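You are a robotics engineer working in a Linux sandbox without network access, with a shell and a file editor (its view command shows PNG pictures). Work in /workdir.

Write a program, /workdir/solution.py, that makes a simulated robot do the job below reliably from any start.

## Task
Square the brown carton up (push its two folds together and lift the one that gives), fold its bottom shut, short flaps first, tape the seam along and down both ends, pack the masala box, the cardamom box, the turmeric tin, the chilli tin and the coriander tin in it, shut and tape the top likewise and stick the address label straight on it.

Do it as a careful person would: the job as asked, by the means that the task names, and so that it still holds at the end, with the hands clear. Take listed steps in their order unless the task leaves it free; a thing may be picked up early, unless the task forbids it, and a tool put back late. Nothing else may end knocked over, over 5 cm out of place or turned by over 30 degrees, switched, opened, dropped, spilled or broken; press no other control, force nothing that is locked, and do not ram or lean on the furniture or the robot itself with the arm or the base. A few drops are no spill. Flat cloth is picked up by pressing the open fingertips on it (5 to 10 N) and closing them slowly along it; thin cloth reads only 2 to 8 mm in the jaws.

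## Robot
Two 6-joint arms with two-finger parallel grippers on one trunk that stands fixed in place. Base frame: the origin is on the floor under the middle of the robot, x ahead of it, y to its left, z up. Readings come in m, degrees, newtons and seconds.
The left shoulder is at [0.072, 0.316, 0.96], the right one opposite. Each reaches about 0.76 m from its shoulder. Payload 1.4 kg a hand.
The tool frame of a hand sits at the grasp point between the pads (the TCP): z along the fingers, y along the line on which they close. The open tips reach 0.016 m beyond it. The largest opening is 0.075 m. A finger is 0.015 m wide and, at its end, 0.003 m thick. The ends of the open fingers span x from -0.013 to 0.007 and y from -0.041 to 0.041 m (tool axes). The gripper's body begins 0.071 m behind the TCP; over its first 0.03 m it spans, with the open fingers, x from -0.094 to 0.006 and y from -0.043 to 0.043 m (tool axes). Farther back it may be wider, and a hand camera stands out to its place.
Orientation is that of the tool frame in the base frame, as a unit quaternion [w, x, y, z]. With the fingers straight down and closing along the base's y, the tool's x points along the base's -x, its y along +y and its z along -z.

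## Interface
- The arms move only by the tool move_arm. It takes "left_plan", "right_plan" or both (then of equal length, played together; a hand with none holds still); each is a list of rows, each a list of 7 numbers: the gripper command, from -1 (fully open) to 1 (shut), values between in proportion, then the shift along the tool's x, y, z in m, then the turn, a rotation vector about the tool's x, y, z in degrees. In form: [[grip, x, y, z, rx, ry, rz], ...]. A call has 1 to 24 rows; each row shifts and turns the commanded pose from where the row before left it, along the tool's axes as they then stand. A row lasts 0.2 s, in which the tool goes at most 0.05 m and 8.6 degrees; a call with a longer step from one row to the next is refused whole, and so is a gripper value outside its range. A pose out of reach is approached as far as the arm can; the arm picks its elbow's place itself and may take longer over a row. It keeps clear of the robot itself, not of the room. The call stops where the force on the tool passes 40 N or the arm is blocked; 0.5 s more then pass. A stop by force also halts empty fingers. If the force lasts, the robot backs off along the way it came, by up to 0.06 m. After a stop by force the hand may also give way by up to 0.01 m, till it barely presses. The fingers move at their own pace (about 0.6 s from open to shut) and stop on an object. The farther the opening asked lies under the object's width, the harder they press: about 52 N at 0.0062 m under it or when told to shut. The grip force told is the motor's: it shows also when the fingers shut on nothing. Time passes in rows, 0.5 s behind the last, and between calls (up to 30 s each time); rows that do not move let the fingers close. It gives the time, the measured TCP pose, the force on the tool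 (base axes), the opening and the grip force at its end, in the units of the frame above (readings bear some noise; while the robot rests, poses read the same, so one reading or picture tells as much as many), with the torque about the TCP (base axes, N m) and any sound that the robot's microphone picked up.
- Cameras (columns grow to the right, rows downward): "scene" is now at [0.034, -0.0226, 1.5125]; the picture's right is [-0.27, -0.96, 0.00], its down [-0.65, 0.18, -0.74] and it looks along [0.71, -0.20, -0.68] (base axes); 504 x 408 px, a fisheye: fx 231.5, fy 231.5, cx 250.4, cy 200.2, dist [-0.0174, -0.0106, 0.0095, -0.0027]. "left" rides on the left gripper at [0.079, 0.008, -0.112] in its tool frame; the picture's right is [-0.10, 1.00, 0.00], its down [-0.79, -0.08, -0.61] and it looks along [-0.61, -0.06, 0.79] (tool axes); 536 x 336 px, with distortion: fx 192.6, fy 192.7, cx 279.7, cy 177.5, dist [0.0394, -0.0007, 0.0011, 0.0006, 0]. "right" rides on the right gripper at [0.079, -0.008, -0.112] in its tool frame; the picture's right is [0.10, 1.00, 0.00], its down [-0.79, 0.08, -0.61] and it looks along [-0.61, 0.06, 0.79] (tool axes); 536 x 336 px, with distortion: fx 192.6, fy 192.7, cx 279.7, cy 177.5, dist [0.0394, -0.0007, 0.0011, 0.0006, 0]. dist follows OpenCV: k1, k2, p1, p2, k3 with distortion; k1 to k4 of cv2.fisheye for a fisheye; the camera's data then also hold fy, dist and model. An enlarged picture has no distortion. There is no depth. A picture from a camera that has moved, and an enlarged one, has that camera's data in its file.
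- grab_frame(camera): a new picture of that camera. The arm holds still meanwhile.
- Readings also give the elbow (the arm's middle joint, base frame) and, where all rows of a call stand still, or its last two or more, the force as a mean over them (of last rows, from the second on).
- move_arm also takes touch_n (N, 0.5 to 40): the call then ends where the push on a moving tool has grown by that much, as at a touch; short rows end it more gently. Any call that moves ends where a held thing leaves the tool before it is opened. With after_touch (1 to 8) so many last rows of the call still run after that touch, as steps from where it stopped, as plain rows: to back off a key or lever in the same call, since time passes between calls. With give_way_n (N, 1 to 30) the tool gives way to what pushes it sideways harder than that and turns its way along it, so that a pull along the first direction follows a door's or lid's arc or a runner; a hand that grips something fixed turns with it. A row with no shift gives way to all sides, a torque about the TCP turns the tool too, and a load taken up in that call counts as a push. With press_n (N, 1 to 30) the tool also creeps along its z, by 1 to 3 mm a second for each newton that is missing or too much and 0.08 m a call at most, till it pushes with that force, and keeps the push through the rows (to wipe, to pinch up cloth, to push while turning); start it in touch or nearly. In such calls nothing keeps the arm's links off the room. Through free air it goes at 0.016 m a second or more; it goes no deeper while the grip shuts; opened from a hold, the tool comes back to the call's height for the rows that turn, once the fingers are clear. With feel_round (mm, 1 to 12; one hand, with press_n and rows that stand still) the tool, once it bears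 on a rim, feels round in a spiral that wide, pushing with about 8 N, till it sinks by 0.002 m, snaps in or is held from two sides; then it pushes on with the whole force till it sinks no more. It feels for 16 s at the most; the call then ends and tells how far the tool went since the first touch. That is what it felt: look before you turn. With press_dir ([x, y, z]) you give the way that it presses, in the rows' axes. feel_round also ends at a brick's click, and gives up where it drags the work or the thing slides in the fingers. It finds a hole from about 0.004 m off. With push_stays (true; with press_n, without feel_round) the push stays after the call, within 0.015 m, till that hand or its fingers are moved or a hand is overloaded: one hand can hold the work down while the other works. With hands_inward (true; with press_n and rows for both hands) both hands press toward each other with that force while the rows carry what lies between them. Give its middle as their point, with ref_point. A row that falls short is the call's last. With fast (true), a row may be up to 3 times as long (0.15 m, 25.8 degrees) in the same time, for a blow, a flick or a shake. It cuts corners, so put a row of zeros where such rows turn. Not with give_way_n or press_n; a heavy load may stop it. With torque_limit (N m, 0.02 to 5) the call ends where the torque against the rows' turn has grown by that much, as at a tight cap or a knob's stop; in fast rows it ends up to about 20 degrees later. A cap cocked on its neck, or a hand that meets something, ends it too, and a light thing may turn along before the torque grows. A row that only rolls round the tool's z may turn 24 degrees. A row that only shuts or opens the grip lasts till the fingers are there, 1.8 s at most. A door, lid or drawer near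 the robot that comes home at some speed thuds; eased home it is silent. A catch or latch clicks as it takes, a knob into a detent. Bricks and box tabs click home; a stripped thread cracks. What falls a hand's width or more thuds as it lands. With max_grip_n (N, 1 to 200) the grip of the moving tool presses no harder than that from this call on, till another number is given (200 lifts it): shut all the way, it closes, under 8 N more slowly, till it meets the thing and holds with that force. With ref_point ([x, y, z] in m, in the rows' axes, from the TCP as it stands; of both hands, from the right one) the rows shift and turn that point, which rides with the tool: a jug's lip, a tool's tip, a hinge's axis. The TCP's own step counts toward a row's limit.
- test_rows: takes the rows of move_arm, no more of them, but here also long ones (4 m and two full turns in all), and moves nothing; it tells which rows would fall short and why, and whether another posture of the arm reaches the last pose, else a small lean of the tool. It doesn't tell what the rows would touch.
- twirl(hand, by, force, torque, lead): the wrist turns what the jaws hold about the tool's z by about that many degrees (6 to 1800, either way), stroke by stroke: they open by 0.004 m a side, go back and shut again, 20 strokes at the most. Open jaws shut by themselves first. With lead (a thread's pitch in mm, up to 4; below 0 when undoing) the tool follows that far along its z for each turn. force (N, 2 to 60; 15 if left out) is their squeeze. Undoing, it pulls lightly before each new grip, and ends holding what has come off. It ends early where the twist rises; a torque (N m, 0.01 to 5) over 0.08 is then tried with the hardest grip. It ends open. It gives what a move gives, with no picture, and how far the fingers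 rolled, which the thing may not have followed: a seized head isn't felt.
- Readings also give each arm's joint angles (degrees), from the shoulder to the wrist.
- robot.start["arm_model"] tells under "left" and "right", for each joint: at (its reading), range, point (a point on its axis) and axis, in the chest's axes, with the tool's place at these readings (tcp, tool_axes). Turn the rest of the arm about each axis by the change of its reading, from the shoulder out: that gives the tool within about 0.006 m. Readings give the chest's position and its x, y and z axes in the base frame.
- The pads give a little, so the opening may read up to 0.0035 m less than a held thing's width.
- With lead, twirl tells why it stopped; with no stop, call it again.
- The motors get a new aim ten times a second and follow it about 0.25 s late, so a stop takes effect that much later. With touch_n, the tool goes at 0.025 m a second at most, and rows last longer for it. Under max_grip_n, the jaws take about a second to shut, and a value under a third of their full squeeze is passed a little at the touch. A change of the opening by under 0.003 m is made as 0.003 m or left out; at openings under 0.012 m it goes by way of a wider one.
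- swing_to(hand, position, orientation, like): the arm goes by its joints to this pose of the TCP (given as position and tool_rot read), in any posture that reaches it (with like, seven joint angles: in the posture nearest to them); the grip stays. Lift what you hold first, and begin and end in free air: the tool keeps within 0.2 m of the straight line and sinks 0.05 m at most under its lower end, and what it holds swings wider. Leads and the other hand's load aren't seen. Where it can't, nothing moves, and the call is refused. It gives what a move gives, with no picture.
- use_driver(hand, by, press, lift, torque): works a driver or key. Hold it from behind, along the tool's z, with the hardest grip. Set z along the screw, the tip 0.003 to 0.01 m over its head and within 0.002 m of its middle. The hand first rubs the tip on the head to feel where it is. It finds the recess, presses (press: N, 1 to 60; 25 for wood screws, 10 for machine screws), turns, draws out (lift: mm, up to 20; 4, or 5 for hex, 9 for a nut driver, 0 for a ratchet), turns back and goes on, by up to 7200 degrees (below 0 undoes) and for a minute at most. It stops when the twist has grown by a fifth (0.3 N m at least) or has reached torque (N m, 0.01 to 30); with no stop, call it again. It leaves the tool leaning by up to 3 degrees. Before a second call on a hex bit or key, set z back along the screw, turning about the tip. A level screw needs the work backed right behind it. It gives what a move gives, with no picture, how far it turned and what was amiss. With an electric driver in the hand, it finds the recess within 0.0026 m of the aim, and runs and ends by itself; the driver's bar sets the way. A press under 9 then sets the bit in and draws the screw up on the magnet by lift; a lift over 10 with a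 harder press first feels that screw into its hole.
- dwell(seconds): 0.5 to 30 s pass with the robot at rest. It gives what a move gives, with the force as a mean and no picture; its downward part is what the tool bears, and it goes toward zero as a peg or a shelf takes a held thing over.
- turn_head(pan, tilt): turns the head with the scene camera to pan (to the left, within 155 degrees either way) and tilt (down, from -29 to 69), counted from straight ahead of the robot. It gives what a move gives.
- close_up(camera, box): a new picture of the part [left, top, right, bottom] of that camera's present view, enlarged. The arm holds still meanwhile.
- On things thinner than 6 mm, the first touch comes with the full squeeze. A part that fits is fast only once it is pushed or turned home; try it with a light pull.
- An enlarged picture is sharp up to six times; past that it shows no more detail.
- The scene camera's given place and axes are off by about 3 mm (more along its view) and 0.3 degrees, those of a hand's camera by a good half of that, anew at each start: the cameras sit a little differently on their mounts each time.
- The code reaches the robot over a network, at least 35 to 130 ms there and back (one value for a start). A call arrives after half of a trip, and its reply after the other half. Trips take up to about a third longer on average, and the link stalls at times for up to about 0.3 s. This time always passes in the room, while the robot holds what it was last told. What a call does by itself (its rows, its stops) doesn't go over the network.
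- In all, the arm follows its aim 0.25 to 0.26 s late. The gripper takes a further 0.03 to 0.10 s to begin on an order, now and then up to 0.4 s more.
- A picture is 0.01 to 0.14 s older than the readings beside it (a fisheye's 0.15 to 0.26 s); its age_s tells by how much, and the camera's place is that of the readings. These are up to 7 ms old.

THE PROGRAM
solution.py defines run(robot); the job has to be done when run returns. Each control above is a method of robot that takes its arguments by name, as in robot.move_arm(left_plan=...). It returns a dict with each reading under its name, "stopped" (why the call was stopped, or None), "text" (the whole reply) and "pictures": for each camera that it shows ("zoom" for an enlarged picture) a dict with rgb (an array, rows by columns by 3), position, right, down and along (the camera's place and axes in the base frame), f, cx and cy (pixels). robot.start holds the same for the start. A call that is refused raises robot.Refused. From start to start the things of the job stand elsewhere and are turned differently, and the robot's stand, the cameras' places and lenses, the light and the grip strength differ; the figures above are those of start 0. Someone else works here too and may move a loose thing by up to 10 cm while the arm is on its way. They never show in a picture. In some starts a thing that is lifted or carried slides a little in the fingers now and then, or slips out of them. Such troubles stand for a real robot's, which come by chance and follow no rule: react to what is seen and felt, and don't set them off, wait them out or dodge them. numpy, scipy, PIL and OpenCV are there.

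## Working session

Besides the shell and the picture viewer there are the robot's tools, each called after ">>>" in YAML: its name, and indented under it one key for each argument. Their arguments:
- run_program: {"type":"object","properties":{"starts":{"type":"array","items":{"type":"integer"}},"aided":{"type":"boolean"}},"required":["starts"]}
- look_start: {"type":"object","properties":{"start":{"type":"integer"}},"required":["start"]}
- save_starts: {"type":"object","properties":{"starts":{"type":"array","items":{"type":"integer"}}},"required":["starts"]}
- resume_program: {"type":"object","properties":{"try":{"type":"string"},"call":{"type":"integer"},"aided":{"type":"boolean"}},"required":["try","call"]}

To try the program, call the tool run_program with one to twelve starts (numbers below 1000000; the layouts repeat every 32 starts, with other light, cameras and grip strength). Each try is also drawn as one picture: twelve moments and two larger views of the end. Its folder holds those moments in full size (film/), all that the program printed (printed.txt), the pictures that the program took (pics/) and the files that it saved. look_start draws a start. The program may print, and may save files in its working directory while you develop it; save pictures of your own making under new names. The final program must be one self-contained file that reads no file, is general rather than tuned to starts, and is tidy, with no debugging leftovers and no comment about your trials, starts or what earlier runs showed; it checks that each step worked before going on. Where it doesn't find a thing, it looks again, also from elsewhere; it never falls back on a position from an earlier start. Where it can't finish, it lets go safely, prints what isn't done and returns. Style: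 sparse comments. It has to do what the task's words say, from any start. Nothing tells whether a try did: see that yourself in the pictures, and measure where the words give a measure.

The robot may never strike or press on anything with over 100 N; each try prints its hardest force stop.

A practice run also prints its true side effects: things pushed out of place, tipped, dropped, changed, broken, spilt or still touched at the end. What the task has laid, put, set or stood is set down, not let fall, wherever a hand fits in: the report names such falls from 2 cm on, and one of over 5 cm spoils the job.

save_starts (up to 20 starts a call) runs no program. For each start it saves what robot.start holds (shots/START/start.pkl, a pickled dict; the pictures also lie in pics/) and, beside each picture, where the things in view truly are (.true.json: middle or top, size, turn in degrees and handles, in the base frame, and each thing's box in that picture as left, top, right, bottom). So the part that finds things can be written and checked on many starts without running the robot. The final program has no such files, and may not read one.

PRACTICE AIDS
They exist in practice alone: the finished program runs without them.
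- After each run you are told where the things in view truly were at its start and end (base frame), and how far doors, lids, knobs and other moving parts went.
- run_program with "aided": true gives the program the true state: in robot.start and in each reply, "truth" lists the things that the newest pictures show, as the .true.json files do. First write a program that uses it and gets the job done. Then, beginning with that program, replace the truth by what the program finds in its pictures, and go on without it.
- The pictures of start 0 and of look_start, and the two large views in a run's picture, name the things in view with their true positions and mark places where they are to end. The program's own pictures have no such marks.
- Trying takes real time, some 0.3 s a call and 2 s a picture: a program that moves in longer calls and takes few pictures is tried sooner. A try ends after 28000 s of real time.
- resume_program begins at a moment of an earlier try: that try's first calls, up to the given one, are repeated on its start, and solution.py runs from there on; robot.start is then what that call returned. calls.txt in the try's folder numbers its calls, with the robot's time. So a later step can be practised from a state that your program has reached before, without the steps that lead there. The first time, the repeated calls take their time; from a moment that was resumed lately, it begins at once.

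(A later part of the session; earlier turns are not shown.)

```bash
cd /workdir/dev; sed -n 1,480p job.py
```

```text
class Failed(Exception):
    pass


BENCH = (0.435, 0.02, 149.0)


class Box:
    """The standing carton: t runs along the seam to the robot's left, n across it away from the robot."""

    def __init__(self, x, y, yaw, rim):
        self.c, self.yaw = vec(x, y, rim), yaw
        self.t = yawed(yaw) @ X
        self.n = np.cross(self.t, Z)

    def at(self, s=0.0, w=0.0, h=0.0):
        return self.c + s * self.t + w * self.n + h * Z

    def local(self, p):
        return (p - self.c) @ np.column_stack([self.t, self.n, Z])

    def block(self, above, around=0.0):
        high = self.c[2] + above - TABLE
        return [(self.at(h=above - high / 2), yawed(self.yaw), vec(LENGTH + around, WIDTH + around, high))]


def slab(pose, size, shift=(0, 0, 0)):
    """The block of a thing that stands on the table."""
    return vec(*pose[:2], TABLE + size[2] / 2) + yawed(pose[2]) @ shift, yawed(pose[2]), np.array(size)


def goods_blocks(name, pose):
    size = GOODS[name][0]
    return [slab(pose, size)] if size is PACKET else [slab((*pose[:2], a), size * (0.92, 0.4, 1)) for a in (0, 45, 90, 135)]


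def fingertip(arm, tip, R, push=None):
    """Waypoint that puts the shut fingers' tip there, pushing with that force."""
    p = tip - 0.016 * R[:, 2]
    return (*((p, R) if push is None else arm.loaded(p, R, (push, tip))), 1)


class Bench(Body):
    """Knows where things are on the table."""

    def __init__(self, robot):
        super().__init__(robot)
        self.goods = {}
        self.gun = self.label = self.flat = None

    def rest(self, *arms):
        for a in arms or (self.L, self.R):
            p = vec(0.0, 0.54 if a is self.L else -0.44, 0.96)
            if np.linalg.norm(a.p - p) > 0.04:
                self.travel({a: (p, down(105 * a.side))})

    def get_clear(self, a):
        a.resync()
        ways = (Z,) if len(a.load) else (Z - a.R[:, 2], Z)
        places = np.array([a.p] + [a.p + d * way for d in (0.04, 0.08, 0.12) for way in ways])
        leant = np.array([a.leant(p, a.R) for p in places])
        k = np.argmax(np.minimum(self.room(a, a.chain.ik(places, leant)[0], a.gap), 0.02))
        if k:
            self.go(a, places[k], leant[k], step=0.02, strict=False)

    def set_down_here(self, a):
        a.resync()
        with suppress(Upset):
            self.go(a, lifted(a.p, TABLE + 0.02), step=0.005, touch_n=12)
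        a.let_go()
        self.go(a, grip=opening(a.gap + 0.025))
        self.get_clear(a)

    def back_off(self):
        """Takes the hands clear; what they carry goes back where it came from."""
        arms = sorted((self.L, self.R), key=lambda a: len(a.load))
        for a in arms:
            a.resync()
        self.move({a: [(None, None, a.grip if len(a.load) else min(a.grip, opening(a.gap + 0.025)))] for a in arms}, strict=False)
        for a in arms:
            for _ in range(3):
                with suppress(Upset):
                    self.get_clear(a)
                    if a.put_back:
                        a.put_back()
                    if not len(a.load):
                        self.rest(a)
                    break
            if a.put_back:
                self.set_down_here(a)

    def persist(self, step, *args, review=lambda: False):
        """Repeats a step that is upset, unless the review then finds it done."""
        for left in (3, 2, 1, 0):
            try:
                return step(*args)
            except Upset as trouble:
                print('UPSET', step.__name__, args[:1], trouble)  #D
                self.back_off()
                if review():
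                    return None
                if not left:
                    raise Failed(str(trouble))

    def attempt(self, step, *args):
        """Runs a step whose outcome is then looked at."""
        try:
            step(*args)
            self.rest()
        except Upset as trouble:
            print('UPSET', getattr(step, 'func', step).__name__, trouble)  #D
            self.back_off()

    def until(self, done, failure, step, *args, tries=5):
        for _ in range(tries):
            self.attempt(step, *args)
            if done():
                return
            print('AGAIN', failure)  #D
        raise Failed(failure)

    def without_arms(self, pic, spare=0.008):
        for a in (self.L, self.R):
            centres, radii = a.balls(a.q, a.gap, loaded=False)
            pic.cover(centres[0], radii + spare)
        return pic

    def look(self, at, half=80):
        """An enlarged picture from the head."""
        u = np.clip(self.whole.project(at), half, np.array(self.whole.rgb.shape[1::-1]) - half)
        reply = self.robot.close_up(camera='scene', box=[float(v) for v in (*(u - half), *(u + half))])
        pic = self.without_arms(Picture(reply['pictures']['zoom'], self.whole.blue, self.mount))
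        shot(self, pic, reply)  #D
        return pic

    def glance(self, arm, blue=None):
        reply = self.robot.grab_frame(camera=arm.name)
        pic = Picture(reply['pictures'][arm.name], blue)
        shot(self, pic, reply)  #D
        return pic

    def on_table(self, p):
        x, low, high = self.card
        return self.edge - 0.02 < p[0] < (x - 0.01 if low - 0.02 < p[1] < high + 0.02 else 0.85) and self.ends[0] < p[1] < self.ends[1]

    def survey(self):
        self.blocks['unseen'] = [slab((0.6, 0, 0), (0.8, 1.5, 0.09)), slab((0.8, 0, 0), (0.3, 0.6, 0.3)), slab((0.3, -0.72, 0), (1.5, 0.2, 1))]
        self.take(self.robot.turn_head(pan=0, tilt=58))
        self.persist(self.rest)
        frame = self.robot.grab_frame(camera='scene')['pictures']['scene']
        self.mount = find_mount(self.without_arms(Picture(frame)))
        self.whole = Picture(frame, mount=self.mount)
        shot(self, self.whole)  #D
        self.edge, *self.ends, self.card = find_table(self.whole)
        x, low, high = self.card
        del self.blocks['unseen']
        self.blocks['card'] = [(vec(x, (low + high) / 2, TABLE) + rot(Y, 20) @ (0.06, 0, 0.15), rot(Y, 20), vec(0.12, high - low, 0.3))]
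        upright = self.whole.mask([CORNERS * (0.08, high - low, 0.3) + (x + 0.05, (low + high) / 2, TABLE + 0.15)])
        self.drawings = cv2.dilate(upright & (self.whole.card() > 0.1), np.ones((3, 3), np.uint8))
        self.blocks['wall'] = [slab((0.3, self.ends[0] - 0.12, 0), (1.5, 0.2, 1))]
        print('table', round(self.edge, 3), np.round(self.ends, 3), np.round(self.card, 3), (1000 * self.mount).round(1))  #D
        self.see_goods(*GOODS)
        self.see_tools()
        self.see_flat()
        self.gun_home = self.gun

    def search(self, what, places, find):
        """Looks at one place after the other till find makes something of the picture."""
        for at, half in places:
            self.picture = self.look(vec(*at, TABLE + 0.03), half)
            if (found := find(self.picture)) is not None:
                return found
            for a in (self.L, self.R):
                if not len(a.load) and self.room(a, a.q, a.gap)[0] > 0.01:
                    self.rest(a)
        raise Failed(f'{what} is not to be seen')

    def note(self, name, pose):
        self.goods[name], self.blocks[name] = pose, goods_blocks(name, pose)

    def see_goods(self, *names):
        missing = list(names)

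        def find(pic):
            for name in list(missing):
                if (pose := find_goods(pic, name, lambda p: self.on_table(p) and p[1] > -0.12)) is not None:
                    err(self, name, pose)  #D
                    self.note(name, pose)
                    missing.remove(name)
            return None if missing else True

        self.search('one of the goods', (((0.42, 0.33), 100), ((0.35, 0.5), 65), ((0.6, 0.3), 65), ((0.45, 0.05), 80)), find)

    def note_gun(self, pose):
        self.gun = pose
        self.blocks['gun'] = [slab(pose, (0.112, 0.112, 0.058), (0.037, 0.0085, 0)), slab(pose, (0.14, 0.026, 0.042), (-0.084, -0.0178, 0)),
                              slab(pose, (0.08, 0.05, 0.058), (0.115, -0.038, 0))]

    def see_tools(self):
        def find(pic):
            gun, label = find_gun(pic, self.on_table), find_label(pic, lambda p: self.on_table(p) and p[1] < -0.1)
            if gun is not None and label is not None:
                err(self, 'red tape gun', gun), err(self, 'address label', label)  #D
                self.note_gun(gun)
                self.label = label
                self.blocks['feeder'] = [slab(label, (0.12, 0.118, 0.075), (0.026, 0, 0)), slab(label, (0.114, 0.076, 0.075))]
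                return True

        self.search('the tape gun or the label', (((0.42, -0.35), 85), ((0.45, -0.35), 115)), find)

    def see_flat(self):
        self.flat = self.search('the flat carton', (((0.42, 0.04), 85), ((0.45, 0.04), 115)), lambda pic: find_flat(pic, self.on_table))
        self.tube = vec(*self.flat, 2)
        self.blocks['carton'] = [slab(self.flat, (0.253, 0.37, 0.012))]
        err(self, 'flat', self.flat)  #D


GRASP_Z = TABLE + 0.028


class Handler(Bench):
    """Picks up and sets down the packets and tins with the left hand."""

    def best_pose(self, p, R, cost, gap, ignore, clear=0.012):
        """Index of the cheapest of these left-hand poses that is in reach, also from above, and has room."""
        L = self.L
        q, margin = L.chain.ik(p, R)
        ok = np.flatnonzero(np.minimum(margin, L.margin(p + 0.05 * Z, R)) > 4)
        cost = cost + np.abs(q[:, 5]) * 0.6
        ok = ok[np.argsort(cost[ok])][:400]
        if len(ok):
            room = self.room(L, q[ok], gap, ignore=('table', 'carton', *ignore))
            if room.max() > 0:
                return ok[np.argmin(cost[ok] + 300 * np.maximum(clear - room, 0) + 50 * (room < 0))]

    def grasp(self, name, pitches, rolls=(0,)):
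        """Orientation in which to take it, and its turn against the hand; None if there is none."""
        pose = self.goods[name]
        p = vec(*pose[:2], GRASP_Z)
        if GOODS[name][0] is TIN:
            yaws = [(heading(p - self.L.chain.base) + a, 0) for a in range(-90, 91, 15)]
        else:
            yaws = [(pose[2] + k + a, abs(a) / 7) for k in (0, 180) for a in (0, -11, 11, -22, 22)]
        ways = [(yawed(y) @ rot(Y, -a) @ rot(X, r) @ down(), c + abs(a - pitches[0]) / 10 + abs(r) / 4, a)
                for y, c in yaws for a in pitches for r in rolls]
        R, cost, pitch = (np.array(v) for v in zip(*ways))
        k = self.best_pose(np.tile(p, (len(R), 1)), R, cost, 0.075, (name,))
        return None if k is None else (R[k], pitch[k])

    def pick(self, name, way):
        L, pose = self.L, self.goods[name]
        aim, (R, pitch) = vec(*pose[:2], GRASP_Z), way
        self.travel({L: (aim + 0.055 * Z, R, -1)})
        self.settle(L, within=0.004)
        off, turned = find_goods_near(self.glance(L), name, pose) or (Z, 0)
        across = unit(R[:, 1] * (1, 1, 0))
        print('hover', name, pitch, round(1000 * off @ across), round(1000 * np.linalg.norm(off)), round(turned))  #D
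        if abs(off @ across) > 0.02 or np.linalg.norm(off) > 0.03 or abs(turned) > 15 + pitch / 3:
            raise Upset(f'the {name} has been moved')
        aim = aim + across * (off @ across)
        self.go(L, aim, step=0.014, touch_n=24)
        self.go(L, grip=1, max_grip_n=25)
        st(self, 'grip', L)  #D
        if not 0.03 < L.gap < 0.068:
            raise Upset(f'the {name} was missed')
        del self.blocks[name]
        L.load, L.put_back = np.array([[x, 0, 0.004, 0.026] for x in (-0.02, 0.02)]), lambda: self.lay(name, pose, aim, R)
        self.go(L, aim + 0.045 * Z, step=0.025)

    def put(self, p, gap=0.075):
        L = self.L
        self.go(L, p + 0.008 * Z, step=0.014)
        self.go(L, p - np.clip(L.p[2] - L.cp[2], -0.004, 0.008) * Z, step=0.008)
        st(self, 'put', L)  #D
        L.let_go()
        self.go(L, grip=opening(gap))

    def lay(self, name, pose, p, R):
        self.travel({self.L: (p + 0.045 * Z, R)})
        self.settle(self.L, within=0.004)
        self.put(p - 0.001 * Z)
        self.note(name, pose)
        self.go(self.L, p + 0.06 * Z)

    def set_aside(self, name, zones):
        """Moves it to a free place near the left arm that lies in none of the zones."""
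        L = self.L
        old = self.goods[name]
        way = self.grasp(name, range(0, 60, 8), (0, -12, 12))
        if way is None:
            raise Failed(f'the {name} is out of reach')
        spots = np.array([(x, y, GRASP_Z) for x in np.arange(self.edge + 0.045, 0.6, 0.015) for y in np.arange(0.3, self.ends[1] - 0.05, 0.015)])
        size = 0.03 if GOODS[name][0] is TIN else 0.045
        spots = spots[np.min([outside(spots, *k) for k in zones], axis=0) > size + 0.012]
        spare = np.min([np.full(len(spots), 1.0)] + [outside(spots, *k) for n in self.goods if n != name for k in self.blocks[n]], axis=0) - size
        reach = np.linalg.norm((spots - L.chain.base)[:, :2], axis=1)
        cost = 100 * np.maximum(0.04 - spare, 0) + 40 * np.maximum(reach - (0.44 if size < 0.04 else 0.5), 0) + 1e3 * (spare < 0.008)
        cost += 3 * np.linalg.norm(spots[:, :2] - old[:2], axis=1) + 40 * np.maximum(0.27 - reach, 0)
        ahead = heading(np.cross(way[0][:, 1], Z))
        ways = [(spots[k], yawed(y - ahead) @ way[0], cost[k], y) for k in np.argsort(cost)[:40]
                for y in heading(spots[k] - L.chain.base) + vec(0, -20, 20, -40, 40)]
        p, R, cost, yaw = (np.array(v) for v in zip(*ways))
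        if (k := self.best_pose(p, R, cost, 0.075, (name,))) is None:
            raise Failed(f'there is no free place for the {name}')
        self.pick(name, way)
        self.lay(name, vec(*p[k, :2], yaw[k] * (size > 0.04)), p[k], R[k])

    def clear(self, zones):
        for _ in range(12):
            inside = [n for n, pose in self.goods.items() if min(outside(goods_shape(n, pose)[0], *k).min() for k in zones) < -0.004]
            if not inside:
                return
            try:
                self.set_aside(min(inside, key=lambda n: (self.grasp(n, range(0, 60, 8), (0, -12, 12)) is None, -self.goods[n][1])), zones)
            except Upset as trouble:
                print('UPSET', trouble)  #D
                self.back_off()
                self.see_goods(*self.goods)
        raise Failed('the goods could not be moved out of the way')


BENCH_ZONE = slab((0.41, 0.035, 0), (0.42, 0.47, 0.2))


class Squarer(Handler):
    """Makes a standing tube of the flat carton."""

    def flat_goal(self):
        """Where the right hand has room at the fold."""
        x = max(0.385, self.edge + 0.08)
        for y in np.arange(0, 0.16, 0.01):
            q, _ = self.R.chain.ik(vec(x + 0.01, y - 0.21, TABLE + 0.018), rot(X, -4) @ down())
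            if self.room(self.R, q, 0, ignore=('table', 'carton', *GOODS))[0] > 0.016:
                break
        return vec(x, y, 0)

    def flat_zones(self):
        goal = self.flat_goal()
        way = [self.flat + (goal - self.flat) * (min(2 * s, 1), min(2 * s, 1), s) for s in np.linspace(0, 1, 9)]
        return [BENCH_ZONE, slab(goal, (0.15, 0.16, 0.2), (0.04, 0.25, 0)), slab(goal, (0.29, 0.49, 0.2), (0, 0.025, 0)),
                *(slab(pose, (0.28, 0.4, 0.2)) for pose in way)]

    def slide_flat(self):
        """Draws the flat carton in front of the robot, under a fingertip of each hand."""
        arms = (self.L, self.R)
        for _ in range(5):
            self.see_flat()
            off = self.flat_goal() - self.flat
            if -0.025 < off[0] < 0.015 and -0.025 < off[1] < 0.008 and abs(off[2]) < 6:
                return
            self.clear(self.flat_zones())
            by = np.clip(off[2], -42, 42)

            def tip(a, s):
                return lifted(self.flat + off * min(1.6 * s, 1), TABLE + 0.008) + yawed(by * (s - 0.5)) @ vec(-0.03, 0.095 * a.side, 0)

            def press(a, s, h=0.0, force=0.0, draw=0.0):
                push = draw * unit(tip(a, s) - tip(a, s - 0.5) + 1e-6) - force * Z
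                return fingertip(a, tip(a, s) + h * Z, a.leant(tip(a, s) + 0.07 * Z, down()), push)

            self.travel({a: press(a, 0, 0.04) for a in arms})
            self.settle(*arms, within=0.004)
            deep = self.feel({a: press(a, 0) for a in arms}, -Z)
            self.move({a: [press(a, s, -deep[a], 7, 3.5) for s in np.linspace(0, 1, 6)[1:]] for a in arms}, step=0.016, rest=1)
            st(self, 'drawn')  #D
            self.move({a: [press(a, 1, -deep[a], 3), press(a, 1, 0.05)] for a in arms}, step=0.016)
            self.rest()
        raise Failed('the flat carton could not be drawn into reach')

    def see_tube(self, near):
        self.tube = self.search('the carton', ((near[:2] + (0.02, 0.05), 85), (near[:2], 115)),
                                lambda pic: find_tube(pic.ignore(self.whole, self.drawings), near))
        s, c = sincos(self.tube[3])
        self.blocks['carton'] = [slab(self.tube, (0.253, LENGTH + WIDTH * abs(c), WIDTH * s + 0.005), (0, 0.075 - 0.075 * c, 0))]
        err(self, 'tube', self.tube)  #D

    def backstop(self, pose, force, off=0.0, h=0.0):
        """The left fingertip on the table at the fold that stays down."""
        F = yawed(pose[2])
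        tip = vec(*pose[:2], self.floor + h) + F @ vec(0, 0.187 + off, 0)
        return fingertip(self.L, tip, F @ rot(X, -48) @ rot(Y, -5) @ down(), F @ vec(0, -force, -7 * (force > 0)))

    def lift_fold(self, tilt, squeeze):
        """Pushes the folds together and raises the right one."""
        L, R, pose = self.L, self.R, self.flat
        F = yawed(pose[2])
        fold, self.floor = vec(*pose[:2], TABLE) - 0.187 * F[:, 1], TABLE

        def push(force, inward, up, lean, onto=0.0):
            tip = fold + F @ vec(0, inward, up)
            return fingertip(R, tip, R.leant(tip + 0.016 * Z, F @ rot(X, lean) @ rot(Y, -5) @ down()), F @ vec(0, force, -onto))

        def arc(angle, force):
            s, c = sincos(angle)
            return push(force, WIDTH * (1 - c), WIDTH * s - 0.004, 10)

        self.travel({L: self.backstop(pose, 0, 0.018, 0.03), R: push(0, -0.016, 0.04, 6)})
        self.settle(L, R)
        deep = self.feel({L: self.backstop(pose, 0, 0.018), R: push(0, -0.016, 0, tilt)}, -Z)
        self.floor, fold = TABLE - deep[L], fold - deep[R] * Z
        self.move({L: [self.backstop(pose, 7)], R: [push(7, 0, 0, tilt, 3)]}, step=0.006, rest=1)
        print('deep', deep.values()), st(self, 'touch')  #D
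        fold = fold + F[:, 1] * ((R.tip - fold) @ F[:, 1])
        pose = pose + F[:, 1] * ((L.tip - lifted(pose, 0)) @ F[:, 1] - 0.187)
        self.move({L: [self.backstop(pose, f) for f in (14, squeeze, squeeze, squeeze)],
                   R: [push(14, 0, 0.015, tilt), push(squeeze, 0, 0.02, tilt), push(squeeze, 0, 0.022, tilt + 6), push(squeeze, 0, 0.025, tilt + 12)]},
                  step=0.005, turn=2, rest=1, strict=False)
        st(self, 'squeezed'), tr(self, 'now', 'brown carton')  #D
        angles = (22, 38, 55, 72, 88, 72, 55, 40)
        self.move({L: [self.backstop(pose, 6)] * len(angles), R: [arc(a, 8 if k < 2 else 4) for k, a in enumerate(angles)]}, step=0.014)
        tr(self, 'now', 'brown carton')  #D
        self.move({L: [self.backstop(pose, 0, 0.015, 0.004), self.backstop(pose, 0, 0.05, 0.07)], R: [push(0, -0.01, 0.075, 10), push(0, -0.02, 0.16, 10)]}, step=0.02)

    def overbend(self, most):
        """Shears the tube past square, so that it springs back to square."""
        L, R, pose = self.L, self.R, self.tube.copy()
        F = yawed(pose[2])

        def hook(angle, h=0.0, back=0.0, push=(0, 0, 0)):
            s, c = sincos(angle)
            corner = vec(*pose[:2], TABLE) + F @ vec(0, -0.037 - WIDTH * c - back, WIDTH * s + np.interp(angle, (50, 80), (0, 0.0065)) + h)
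            Rh = R.leant(corner + vec(0, 0.02, 0.02), F @ rot(X, np.interp(angle, (70, 110), (30, 20))) @ rot(Y, -10) @ down(), 3)
            ahead, up = Rh[:, 1] @ F[:, 1], Rh[2, 1]
            upper = corner + 0.042 * (ahead + up * min(c / s, up / ahead)) * F[:, 1]
            return (*R.loaded(upper - Rh @ vec(0, 0.021, 0.016), Rh, (F @ push, corner)), opening(0.042))

        start = np.clip(pose[3], 18, 90)
        self.travel({L: self.backstop(pose, 0, 0.025, 0.03), R: hook(start, 0.035, 0.03)})
        self.settle(L, R)
        self.move({L: [self.backstop(pose, 0, 0.02, 0.002), self.backstop(pose, 0, 0, 0.002)], R: [hook(start, 0, 0.03), hook(start, 0, 0.006)]}, step=0.01)
        angles = np.linspace(start, 100, 5)[1:]
        self.move({L: [self.backstop(pose, 3)] * 4, R: [hook(a, push=(0, 3, -np.interp(a, (50, 90), (0, 10)))) for a in angles]}, step=0.014, rest=1)
        st(self, 'hooked'), tr(self, 'now', 'brown carton')  #D
        pose[:3] += F[:, 1] * np.clip((L.tip - lifted(pose, 0)) @ F[:, 1] - 0.187, 0, 0.02)
        self.move({L: [self.backstop(pose, 0, 0.04, 0.03), self.backstop(pose, 0, 0.13, 0.12)]})
        self.rest(L)
        self.move({R: [hook(a, push=(0, 1, -10)) for a in np.linspace(100, most, 5)[1:]]}, step=0.012, rest=8)
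        st(self, 'over', R), tr(self, 'now', 'brown carton')  #D
        self.move({R: [hook(120), hook(100, 0.004), hook(80, 0.01), hook(75, 0.05, 0.03)]}, step=0.016)

    def square(self):
        lifts, bends = [(-4, 23), (-8, 26), (0, 26), (-4, 29), (-4, 26)], [136, 141, 145, 145]
        while lifts and bends:
            if self.tube[3] < 15 or self.tube[3] < 45 and np.linalg.norm((self.tube[:3] - self.flat_goal()) * (1, 1, 0.003)) > 0.06:
                self.persist(self.slide_flat)
                self.clear(self.flat_zones())
                self.attempt(self.lift_fold, *lifts.pop(0))
            else:
                self.clear([slab(self.tube, (0.15, 0.16, 0.2), (0.04, 0.24, 0)), slab(self.tube, (0.29, 0.49, 0.2), (0, 0.025, 0)), BENCH_ZONE])
                self.attempt(self.overbend, bends.pop(0))
            self.see_tube(self.tube)
            if self.tube[3] > 78:
                return
        raise Failed('the carton does not stay square')


ROLLER = vec(0.1425, -0.0505, 0.029)
CARRY_GRIP = (vec(-0.085, -0.0178, 0.026), down())
TAPE_GRIP = (vec(-0.047, -0.0178, 0.027), rot(Y, -15) @ tool(-Z, X))
GRIPS = [(vec(x, -0.0178, 0.026), yawed(a) @ rot(Y, b) @ rot(X, c) @ down())
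         for b in (0, -18, 18, -36, 36) for c in (0, -18, 18) for x in (-0.085, -0.11) for a in (0, 180)]
GUN_BALLS = np.array([(x, -0.0178, 0.029, 0.017) for x in np.linspace(-0.14, -0.03, 6)]
                     + [(0.037 + 0.04 * np.cos(a), 0.0085 + 0.04 * np.sin(a), z, 0.015) for a in np.linspace(0, 6, 12) for z in (0.014, 0.044)]
                     + [(x, y, z, 0.012) for x, y in ((0.1425, -0.0505), (0.12, -0.04), (0.1, -0.03)) for z in (0.011, 0.047)])


def gun_hold(pose, grip, h=0.0):
    return vec(*pose[:2], TABLE + h) + yawed(pose[2]) @ grip[0], yawed(pose[2]) @ grip[1]


class Gunner(Squarer):
    """Handles the tape gun with the right hand."""

    def gun_room(self, poses):
        """At 1 the gun lies well on the table and clear of everything."""
        balls = np.array([placed([GUN_BALLS[:, :3]], k)[0] for k in poses])
        spare = [np.min([(outside(balls, *k) - GUN_BALLS[:, 3]).min(1) for k in blocks], axis=0) for blocks in
                 (self.blocks['feeder'] + self.blocks['card'], Box(*BENCH, TABLE + HEIGHT).block(0) + self.blocks['carton'])]
```

```bash
cd /workdir/dev; sed -n 481,960p job.py
```

```text
        return np.min([spare[0] / 0.016, spare[1] / 0.035, (balls[:, 6:, 0].min(1) - self.edge) / 0.012], axis=0)

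    def parking(self):
        """A place for the gun, clear of the carton, at which the hand can take it either way round."""
        poses = np.array([(x, y, a) for x in np.arange(0.3, 0.5, 0.015) for y in np.arange(-0.3, -0.12, 0.015) for a in range(-75, -24, 5)])
        holds = [[np.array(v) for v in zip(*(gun_hold(k, grip, h) for k in poses))] for grip in (CARRY_GRIP, TAPE_GRIP) for h in (0, 0.065)]
        margin = np.min([self.R.margin(*hold) for hold in holds], axis=0)
        worth = np.minimum(margin / 6, self.gun_room(poses)).clip(None, 1.5) - np.linalg.norm(poses[:, :2] - (0.37, -0.24), axis=1)
        for k in np.argsort(-worth)[:60]:
            if worth[k] > 0.2 and self.ease(poses[k], (CARRY_GRIP, TAPE_GRIP)).min() > 0.9:
                print('parking', poses[k], worth[k].round(2))  #D
                return poses[k]
        raise Failed('there is no room for the tape gun')

    def take_gun(self, grip):
        R = self.R
        p, Rg = gun_hold(self.gun, grip)
        self.travel({R: (p + 0.06 * Z, Rg, opening(0.056))})
        self.settle(R)
        pic = self.without_arms(self.glance(R), 0.002)
        seen = find_gun(pic, lambda q: True, [self.gun])
        off = None if seen is None else Rg.T @ (gun_hold(seen, grip)[0] - p)
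        print('gun hover', seen is not None and ((1000 * off).round(), round(wrap(seen[2] - self.gun[2]), 1)))  #D
        if off is None or np.linalg.norm(off) > 0.022 or abs(wrap(seen[2] - self.gun[2])) > 12:
            raise Upset('the tape gun has been moved')
        p = p + 0.7 * lifted(Rg @ off, 0)
        self.go(R, p, step=0.012)
        self.go(R, grip=1, max_grip_n=200)
        st(self, 'gun', R)  #D
        if not 0.015 < R.gap < 0.04:
            raise Upset('the tape gun was missed')
        del self.blocks['gun']
        self.hold_gun(grip)
        self.taping, self.tint, R.put_back = grip is TAPE_GRIP, pic.blue, partial(self.lay_gun, self.gun)
        self.red = self.taping and gun_red(self.in_hand())
        self.go(R, p + 0.06 * Z, step=0.02)

    def in_hand(self):
        return self.without_arms(self.glance(self.R, self.tint), 0.002)

    def hold_gun(self, grip):
        self.grip, self.R.load = grip, np.c_[(GUN_BALLS[:, :3] - grip[0]) @ grip[1], GUN_BALLS[:, 3]]

    def gun_slid(self):
        """The hand's camera shows the gun as before, as long as the grip holds."""
        if self.taping:
            red = gun_red(pic := self.in_hand())
            print('same grip', round((red & self.red).sum() / (red | self.red).sum(), 2))  #D
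            if (red & self.red).sum() < 0.7 * (red | self.red).sum():
                self.red = red
                self.hold_gun(find_grip(pic, self.R.p, self.R.R, self.grip))
                return True

    def on_gun(self, points):
        return self.R.p + (points - self.grip[0]) @ self.grip[1] @ self.R.R.T

    def lay_gun(self, pose):
        R = self.R
        self.gun_slid()
        self.travel({R: gun_hold(pose, self.grip, 0.055)})
        if self.gun_slid():
            self.travel({R: gun_hold(pose, self.grip, 0.055)})
        self.settle(R, within=0.003)
        unsure = self.taping and self.grip is not TAPE_GRIP
        self.go(R, *gun_hold(pose, self.grip, -0.001 - 0.01 * unsure), step=0.01, rest=1, strict=False)
        st(self, 'laid', R)  #D
        R.let_go()
        self.go(R, grip=opening(0.056))
        self.note_gun(pose)
        self.go(R, R.p + 0.07 * Z, step=0.025)

    def ease(self, pose, grips):
        """How well each grip takes the gun there: at 1 it has all the reach and room that it needs, below 0 too little."""
        p, Q = (np.array(v) for v in zip(*(gun_hold(pose, grip, h) for h in (0, 0.06) for grip in grips)))
        q, margin = self.R.chain.ik(p, Q)
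        return np.minimum(margin / 3, self.room(self.R, q, 0.056, ignore=('table', 'gun')) / 0.01 + 1).reshape(2, -1).min(0).clip(None, 1)

    def move_gun(self, goal):
        """Takes the gun to the goal or, if no grip does for both places, a part of the way."""
        here = self.ease(self.gun, GRIPS)
        for share in (1, 0.7, 0.4, 0):
            pose = goal if share == 1 else self.free_place(goal[2], share)
            if (ease := np.minimum(here, self.ease(pose, GRIPS))).max() > 0:
                grip = GRIPS[np.argmax(ease > 0.4 * ease.max())]
                print('gun move', self.gun.round(3), pose.round(3), np.argmax(ease > 0.4 * ease.max()), ease[0].round(2), ease.max().round(2))  #D
                self.take_gun(grip)
                return self.lay_gun(pose)
        raise Failed('the tape gun is out of reach')

    def free_place(self, yaw, share):
        yaw = self.gun[2] + share * wrap(yaw - self.gun[2])
        poses = np.array([(x, y, yaw) for x in np.arange(0.3, 0.5, 0.02) for y in np.arange(-0.4, -0.12, 0.02)])
        return poses[np.argmax(np.minimum(self.gun_room(poses), 1) - np.linalg.norm(poses[:, :2] - self.park[:2], axis=1))]

    def gun_at(self, goal):
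        self.rest(self.R)
        self.see_tools()
        return np.linalg.norm(self.gun[:2] - goal[:2]) < 0.015 and abs(wrap(self.gun[2] - goal[2])) < 8

    def bring_gun(self, goal):
        if not self.gun_at(goal):
            self.until(lambda: self.gun_at(goal), 'the tape gun is not in its place', self.move_gun, goal)

    def park_gun(self):
        self.park = self.parking()
        self.bring_gun(self.park)


UPSIDE_RIM, RIM = TABLE + HEIGHT + FLAP, TABLE + HEIGHT + 0.002
WIDE_LOOKS = (((0.45, 0.04), 90), ((0.45, 0.04), 125))


def flap_hold(yaw, pitch):
    """The right hand on a flap that leads off toward yaw, pitched down."""
    F = yawed(yaw) @ rot(Y, pitch)
    z = F @ yawed(35) @ X
    return tool(z, np.cross(z, F[:, 2]))


class Folder(Gunner):
    """Stands the carton up, folds its flaps and turns it over."""

    def see_box(self, rim, flaps, near=None, span=45):
        near = vec(*self.box.c[:2], self.box.yaw) if near is None else np.array(near)
        for _ in range(2):
            pose = self.search('the carton', ((near[:2] + (0.04, 0), 75), (near[:2], 115)),
                               lambda pic: find_box(pic.ignore(self.whole, self.drawings), near, rim, flaps, span))
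            if np.linalg.norm(pose[:2] - near[:2]) < 0.07:
                break
            near[:2] = pose[:2]
        self.note_box(pose, rim)

    def on_box(self, step, *args):
        self.persist(step, *args, review=lambda: self.see_box(self.box.c[2], self.flaps, BENCH, 90))

    def box_at(self, pose, within, degrees):
        return np.linalg.norm(self.box.c[:2] - pose[:2]) < within and abs(wrap(self.box.yaw - pose[2], 180)) < degrees

    def note_box(self, pose, rim):
        self.box, self.shear, self.flaps = Box(*pose[:3], rim), pose[3], pose[4:]
        self.blocks['carton'] = self.box.block(FLAP * sincos(min(abs(self.flaps)))[1], 0.01 - 2 * FLAP * min(sincos(min(self.flaps))[0], 0))
        err(self, 'box', pose)  #D

    def stands(self):
        """Tells whether the tube stands; if not, it notes where it lies."""
        def find(pic):
            score = carton_score(pic.ignore(self.whole, self.drawings)) * pic.free
            standing, lying = find_box(pic, vec(*BENCH), UPSIDE_RIM, (0, 0, 0, 0), 90), find_tube(pic, self.tube)
            worth = [-np.inf if standing is None else pic.total(score, box_shape(standing, UPSIDE_RIM)),
                     -np.inf if lying is None else pic.total(score, tube_shape(lying))]
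            print('stands', np.round(worth), standing if worth[0] > worth[1] else lying)  #D
            return None if max(worth) < 0 else (worth[0] > worth[1], standing, lying)

        stands, standing, lying = self.search('the carton', WIDE_LOOKS, find)
        if stands:
            self.note_box(standing, UPSIDE_RIM)
        else:
            self.see_tube(lying)
        return stands

    def take_flap(self, edge, yaw, pitch):
        R, hold, lying = self.R, flap_hold(yaw, pitch), pitch < 60
        g = edge + 0.014 * (yawed(yaw) @ X if lying else -Z)
        self.travel({R: (g - 0.055 * hold[:, 2], hold, opening(0.05))})
        self.settle(R, within=0.003)
        self.go(R, g + 0.008 * lying * Z, step=0.012)
        self.move({R: [(g + h * lying * pitch / 22 * Z, hold, grip) for h, grip in ((0.013, 0.4), (0.019, 0.9), (0.021, 1))]}, max_grip_n=200, rest=2)
        st(self, 'flap', R), tr(self, 'now', 'brown carton'), print('pitch', pitch)  #D
        if not 0.0008 < R.gap < 0.008:
            raise Upset('the flap was missed')
        return g

    def stand_up(self, edge, yaw, end):
        """Takes the lying carton by the edge of its upper flap and raises it till it hangs over end."""
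        def room(pitch):
            hold = flap_hold(yaw, pitch)
            return self.room(self.R, self.R.chain.ik(edge + 0.008 * Z - 0.03 * hold[:, 2], hold)[0], 0.05, ignore=('carton',))[0]

        low = next((a for a in range(22, 40, 3) if room(a) > 0.014), 40)
        g = self.take_flap(edge, yaw, low)
        top = max(g[2] + 0.07, end[2] + 0.04)
        steps = ((0.1, g[2] + 0.013 + low / 1000, low + 2), (0.35, (g[2] + 2 * top) / 3, max(low + 2, 32)), (0.6, top, 48), (0.85, top, 68), (1, end[2] + 0.012, 88))
        self.move({self.R: [(lifted(g + (end - g) * s, z), flap_hold(yaw + (-25 - yaw) * s, pitch)) for s, z, pitch in steps]}, step=0.016, turn=5)
        st(self, 'hung', self.R), tr(self, 'now', 'brown carton')  #D

    def set_down(self, edge, yaw):
        """Sets the hanging carton down with the held flap's edge there, facing yaw."""
        R, hold = self.R, flap_hold(yaw, 88)
        self.go(R, edge + 0.012 * Z, hold, step=0.016, turn=6)
        self.settle(R, within=0.004)
        self.go(R, edge - 0.016 * Z, step=0.008, touch_n=22, strict=False)
        st(self, 'set', R), tr(self, 'now', 'brown carton')  #D
        self.go(R, grip=opening(0.04))
        self.blocks['carton'] = Box(*BENCH, edge[2]).block(0, 0.01)
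        self.go(R, R.cp - 0.05 * hold[:, 2])
        self.rest()

    def raise_tube(self):
        s, c = sincos(self.tube[3])
        edge = vec(*self.tube[:2], TABLE + 0.002) + yawed(self.tube[2]) @ vec(-HEIGHT / 2 - FLAP, 0.085 - WIDTH * c, WIDTH * s)
        goal = Box(*BENCH, UPSIDE_RIM)
        self.stand_up(edge, self.tube[2], vec(0.44, 0.01, UPSIDE_RIM + FLAP))
        self.set_down(goal.at(-0.01, -WIDTH / 2, FLAP), heading(-goal.n))

    def stand_tube(self):
        self.see_tube(self.tube)
        for _ in range(4):
            if self.tube[3] < 65:
                self.square()
            self.attempt(self.raise_tube)
            if self.stands():
                return
        raise Failed('the carton could not be stood up')

    def fetch_box(self):
        """Carries the standing carton back to its place by one of its flaps."""
        def flaps(box, shear):
            across = yawed(-shear) @ box.n
            return [(box.at(h=FLAP) + s * half, heading(s * out)) for s in (1, -1)
                    for half, out in ((across * WIDTH / 2, box.n), (box.t * LENGTH / 2, np.cross(Z, across)))]

        def lean(edge, yaw):
            Q = self.R.leant(edge, flap_hold(yaw, 88), 1)
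            return np.linalg.norm(turn_between(Q, flap_hold(yaw, 88))) + 90 * (self.R.margin(edge, Q) < 0)

        now, goal = flaps(self.box, self.shear), flaps(Box(*BENCH, self.box.c[2]), self.shear)
        ways = [(a, b) for i, a in enumerate(now) for b in goal[i % 2::2]]
        start, end = min(ways, key=lambda w: lean(*w[0]) + lean(*w[1]) + abs(wrap(w[0][1] - w[1][1])) / 30)
        print('fetch', mm(start[0]), round(start[1]), round(end[1]), round(lean(*start)), round(lean(*end)))  #D
        if lean(*start) + lean(*end) > 35:
            raise Failed('the carton is out of reach')
        grip = self.take_flap(*start, 88)
        self.move({self.R: [(grip + 0.026 * Z,), ((grip + end[0]) / 2 + 0.019 * Z, flap_hold(start[1] + wrap(end[1] - start[1]) / 2, 88))]}, step=0.016, turn=6)
        self.set_down(*end)

    def shear_back(self, beyond):
        """Holds both long flaps, carries the tube to its place and bends it a little past square."""
        L, R = self.L, self.R
        rim, past = self.box.c[2], np.clip(0.9 * self.shear + beyond * np.sign(self.shear), -35, 35) * (abs(self.shear) > 2.5)
        now, goal = vec(*self.box.c[:2], self.box.yaw, self.shear), vec(*BENCH, -past)

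        def holds(pose, back=0.0, gap=0.0):
            box = Box(*pose[:3], rim + FLAP - 0.016)
            half = (WIDTH / 2 + 0.001) * yawed(-pose[3]) @ box.n
            hands = {L: (box.c + half, tool(-Z - 0.6 * box.t - 0.1 * box.n, box.t)), R: (box.c - half, flap_hold(box.yaw - 270, 95))}
            return {a: (p - back * Q[:, 2], Q, opening(gap)) for a, (p, Q) in hands.items()}

        self.travel(holds(now, 0.055, 0.045))
        self.settle(L, R, within=0.003)
        self.play(holds(now, 0, 0.045), step=0.014)
        self.play(holds(now), max_grip_n=200)
        st(self, 'both'), tr(self, 'now', 'brown carton')  #D
        if not all(0.0008 < a.gap < 0.008 for a in (L, R)):
            raise Upset('a flap was missed')
        self.play(*(holds(now + (goal - now) * s) for s in (0.25, 0.5, 0.75, 1)), step=0.012, turn=4, rest=3)
        st(self, 'bent'), tr(self, 'now', 'brown carton')  #D
        self.play(holds((*BENCH, 0)), step=0.012, rest=1)
        self.play(holds((*BENCH, 0), 0, 0.035))
        self.blocks['carton'] = Box(*BENCH, rim).block(FLAP, 0.01)
        self.play(holds((*BENCH, 0), 0.055, 0.035))

    def true_tube(self, flaps, slack=1):
        beyond = 9
        for _ in range(6):
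            if abs(shear := self.shear) < 3.5 * slack and self.box_at(BENCH, 0.015 * slack, 5 * slack):
                return
            self.attempt(partial(self.shear_back, beyond) if self.box_at(BENCH, 0.07, 28) else self.fetch_box)
            self.see_box(self.box.c[2], flaps, BENCH, 90)
            beyond = beyond + 6 if shear * self.shear > 9 else 9
        if abs(self.shear) > 7 * slack or not self.box_at(BENCH, 0.03 * slack, 10 * slack):
            raise Failed('the carton does not stay square and in its place')

    def crease(self, k):
        """Pinches a flap and tips it in. A mere push would shear the empty tube flat or slide it away."""
        box, side, arm = self.box, (-1) ** k, self.R if k < 2 else self.L
        wall = Box(*box.at(side * LENGTH / 2)[:2], box.yaw - self.shear, UPSIDE_RIM)

        def hold(angle, back=0.0, gap=0.0):
            s, c = sincos(angle)
            along = c * Z - s * side * (wall.t if k < 2 else box.n)
            if k < 2:
                p, Q = wall.at(0, 0.005) + 0.062 * along, tool(np.interp(angle, (0, 55), (0.95, 0.7)) * wall.n - along, -wall.n)
            else:
                p, Q = box.at(0.088, side * WIDTH / 2) + 0.058 * along, tool(-box.t - 0.33 * along, -along)
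            return p - 0.004 * Z - back * Q[:, 2], Q, opening(gap)

        self.travel({arm: hold(self.flaps[k], 0.06, 0.045)})
        self.settle(arm, within=0.003)
        self.go(arm, *hold(self.flaps[k], 0, 0.045), step=0.014)
        self.go(arm, grip=1, max_grip_n=200)
        if not 0.0008 < arm.gap < 0.008:
            raise Upset('a flap was missed')
        self.move({arm: [hold(a) for a in np.linspace(self.flaps[k], 57, 5)[1:]]}, turn=5, rest=1)
        st(self, 'crease', arm), tr(self, 'now', 'brown carton')  #D
        self.move({arm: [hold(42), hold(30)]}, turn=5)
        tr(self, 'now', 'brown carton')  #D
        self.go(arm, *hold(28, 0, 0.035))
        tr(self, 'now', 'brown carton')  #D
        self.go(arm, *hold(25, 0.06, 0.035))
        tr(self, 'now', 'brown carton')  #D

    def creased(self, k, flaps, tries):
        self.flaps[k] = 0
        for _ in range(tries):
            self.attempt(self.crease, k)
            self.see_box(UPSIDE_RIM, flaps)
            if self.flaps[k] > 12:
                return True

    def crease_flaps(self):
        self.true_tube((0, 0, 0, 0), 4)
        if not (self.creased(0, (20, 0, 0, 0), 3) and self.creased(1, (20, 20, 0, 0), 3)):
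            raise Failed('the short flaps do not fold')
        self.true_tube((20, 20, 0, 0))

    def flap_pose(self, arm, short, angle, face=1, force=0.0):
        """The shut fingertips on the flap of that arm's side, from outside (face 1) or from inside."""
        t, n = self.box.t, self.box.n
        inward = -arm.side * (t if short else n)
        aside = np.interp(angle, (0, 45), (0, 0.035)) * (arm.side > 0 and self.box.c[2] == RIM)
        hinge = self.box.c - (inward * LENGTH / 2 + 0.012 * n if short else inward * WIDTH / 2 + aside * t)
        if short and arm.side > 0:
            R = tool(-Z + np.interp(angle, (30, 120), (0.7, 0.45)) * inward, t)
        elif short:
            R = tool(-Z + np.interp(angle, (-30, 0, 120), (0.95, 0.75, 0.45)) * n, -n)
        else:
            R = tool(-Z + (0.8 * inward - 0.7 * t if arm.side > 0 else 0.6 * inward - 0.1 * t), t)
        s, c = sincos(angle)
        along, normal = s * inward + c * Z, face * (s * Z - c * inward)
        tip = hinge + 0.054 * along + 0.006 * normal
        if face * angle < 0:
            tip = hinge + FLAP * along - 0.02 * Z - 0.006 * face * inward
        return fingertip(arm, tip, arm.leant(tip - 0.016 * R[:, 2], R, 2), -force * normal)

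    def bar_pose(self, h):
        """The slanted back of the right fingers level over both short flaps."""
        R = rot(self.box.t, -5) @ tool(-Z - 0.79 * self.box.t, -self.box.t)
        return self.box.at(-0.058, -0.027, h) - R @ vec(-0.005, 0, 0.016), R, 1

    def reach_flaps(self, arms, short, angle, face=1):
        goal = {a: self.flap_pose(a, short, angle, face) for a in arms}
        over = {a: lifted(p, self.box.c[2] + 0.11) for a, (p, R, _) in goal.items()}
        self.travel({a: (over[a], a.leant(over[a], goal[a][1]), 1) for a in arms})
        self.settle(*arms, within=0.006)
        self.move({a: [goal[a]] for a in arms}, step=0.02)
        st(self, 'reached', *arms)  #D
        self.settle(*arms, within=0.005)

    def sweep(self, arms, short, start, end, face=1, force=0.0):
        angles = np.linspace(start, end, 2 + int(abs(end - start) / 15))[1:]
        self.move({a: [self.flap_pose(a, short, k, face, force) for k in angles] for a in arms}, step=0.016, rest=int(force > 0))

    def rise(self, *arms):
        self.move({a: [(p := lifted(a.cp, self.box.c[2] + 0.11), a.leant(p, a.cR))] for a in arms})

    def fold_short(self):
        arms, start = (self.L, self.R), np.clip(min(self.flaps[:2]) - 15, -65, 3)
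        self.reach_flaps(arms, True, start)
        self.sweep(arms, True, start, 125, force=2)
        tr(self, 'now', 'brown carton'), print('short', [self.box.local(a.tip).round(3) for a in arms])  #D
        self.sweep(arms, True, 125, 50)
        self.rise(*arms)
        tr(self, 'now', 'brown carton')  #D

    def press_long(self):
        """Presses both long flaps home and lets them spring back."""
        arms = (self.L, self.R)
        self.sweep(arms, False, 75, 93, force=10)
        st(self, 'shut'), tr(self, 'now', 'brown carton')  #D
        home = all(a.p[2] - a.cp[2] > 0.007 for a in arms)
        self.sweep(arms, False, 93, 35)
        self.rise(*arms)
        if not home:
            raise Upset('a long flap has not gone home')
        self.blocks['carton'] = self.box.block(0.055, 0.01)
        self.rest()
        self.see_box(self.box.c[2], (90, 90, 50, 50))

    def nip(self, end):
        """Squeezes a short flap flat against the inside of its wall, so that it springs back level."""
        R, Q = self.R, tool(-Z + 0.35 * self.box.n, -self.box.n)

        def straddle(h, gap=0.06, off=0.0):
            p = self.box.at(end * (LENGTH / 2 + 0.002 + off - gap / 2), -0.005, h) - 0.016 * Q[:, 2]
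            return p, R.leant(p, Q, 3), opening(gap)

        self.travel({R: straddle(0.095, off=0.01)})
        self.go(R, *straddle(0.045, off=0.01))
        self.settle(R, within=0.003)
        self.move({R: [straddle(-0.01, off=0.01), straddle(-0.042, off=0.002)]}, step=0.012)
        self.move({R: [straddle(-0.042, gap) for gap in (0.045, 0.03, 0.018, 0.012)]}, max_grip_n=200, rest=2, strict=False)
        self.go(R, grip=opening(0.005), rest=2, strict=False)
        doubled = R.gap > 0.0062
        st(self, 'nip', R), print('squeeze', R.squeeze), tr(self, 'now', 'brown carton')  #D
        self.move({R: [straddle(-0.04, 0.03), straddle(-0.03, 0.05, 0.004), straddle(0.01, off=0.01), straddle(0.095)]}, step=0.02)
        tr(self, 'now', 'brown carton')  #D
        if not doubled:
            raise Upset('a short flap was missed')

    def fold_long(self):
        arms, start = (self.L, self.R), min(*self.flaps[2:], 30) - 22
        self.reach_flaps(arms, False, start)
        self.sweep(arms, False, start, 75, force=3)
        tr(self, 'now', 'brown carton'), print('long', [self.box.local(a.tip).round(3) for a in arms])  #D
        self.press_long()

    def tuck_short(self, flaps):
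        """Folds the short flaps in. If a finger misses, the other one shoves the carton."""
        for _ in range(4):
            before = vec(*self.box.c[:2], self.box.yaw)
            self.attempt(self.fold_short)
            self.see_box(self.box.c[2], flaps)
            if self.box_at(before, 0.02, 10):
                return
            print('AGAIN moved')  #D
            self.true_tube(flaps, 2)
        raise Failed('the short flaps do not fold')

    def shut_short(self):
        """The short flaps have to lie level, or they jam the long ones."""
        self.tuck_short((50, 50, 0, 0))
        for end in (-1, 1):
            self.on_box(self.nip, end)
            self.on_box(self.rest)
            self.see_box(UPSIDE_RIM, (90, 90, 0, 0))
        self.true_tube((90, 90, 0, 0))

    def shut_bottom(self):
        for again in range(3):
            if again:
                self.true_tube((20, 20, 0, 0))
                self.shut_short()
            if all(self.creased(k, (90, 90, 0, 0), 2) for k in (2, 3)):
                return self.on_box(self.fold_long)
        raise Failed('the long flaps do not fold')

    def shut_top(self):
        self.on_box(self.fold_short)
        self.on_box(self.fold_long_over)

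    def fold_long_over(self):
        """The goods stop the short flaps, so the right hand holds them down while the far flap goes over them."""
        L, R, box = self.L, self.R, self.box
        start = np.clip(min(self.flaps[2:]) - 20, -65, 0)
        self.reach_flaps((L,), False, start)
        self.travel({R: self.bar_pose(0.1)})
        self.move({R: [self.bar_pose(0.05)]})
        self.settle(R)
        self.move({R: [self.bar_pose(-0.004)]}, step=0.012, rest=1)
        tr(self, 'now', 'brown carton')  #D
        self.sweep((L,), False, start, 54, force=3)
        st(self, 'long'), tr(self, 'now', 'brown carton')  #D
        self.move({R: [self.bar_pose(0.055)]}, step=0.025)
        self.move({R: [self.bar_pose(0.085), self.bar_pose(0.12)], L: [self.flap_pose(L, False, a, 1, 3) for a in (62, 80)]}, step=0.02)
        tr(self, 'now', 'brown carton')  #D
        self.blocks['carton'] = box.block(0.07, 0.01)
        self.reach_flaps((R,), False, start)
        self.sweep((R,), False, start, 75, force=3)
        self.press_long()

    def pinch_way(self, arm, tips, inward):
        """The best way to hold the shut fingers while their tip goes along these points on a wall."""
        ways = np.array([tool(-Z + k * inward + j * np.cross(Z, inward), yawed(a) @ X) for k in (0.5, 0.9) for j in (0, -0.7, 0.7) for a in range(0, 360, 30)])
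        q, margin = zip(*(arm.chain.ik(tip - 0.016 * ways[:, :, 2], ways) for tip in tips))
        room = np.minimum(self.room(arm, q[0], 0), self.room(arm, q[-1], 0, ignore=('carton',)))
        return ways[np.argmax(np.minimum(np.min(margin, axis=0), 20) + 1000 * np.minimum(room, 0.012))]

    def steer_box(self, goal, on_the_spot):
        """Slides the closed carton toward the goal between two fingertips. To turn it on the spot, they push near opposite corners."""
        now, rim = vec(*self.box.c[:2], self.box.yaw), self.box.c[2]
        by = vec(*(goal[:2] - now[:2]) * (not on_the_spot), np.clip(wrap(goal[2] - now[2], 180), -65, 65))
        across = 90 if on_the_spot else 90 * round((80 - now[2] - by[2] / 2) / 90)
        across += 180 * (sincos(now[2] + by[2] / 2 + across + 30)[0] < 0)
        half, lever, squeeze = (WIDTH if across % 180 else LENGTH) / 2, 0.075 * np.sign(by[2]) * on_the_spot, 2 if on_the_spot else 8

        def out(arm, s):
            return arm.side * yawed(now[2] + s * by[2] + across) @ X

        def tip(arm, s, off=0.0):
            return lifted(now + s * by, rim - 0.03) + (half + 0.003 + off) * out(arm, s) + lever * np.cross(Z, out(arm, s))
```

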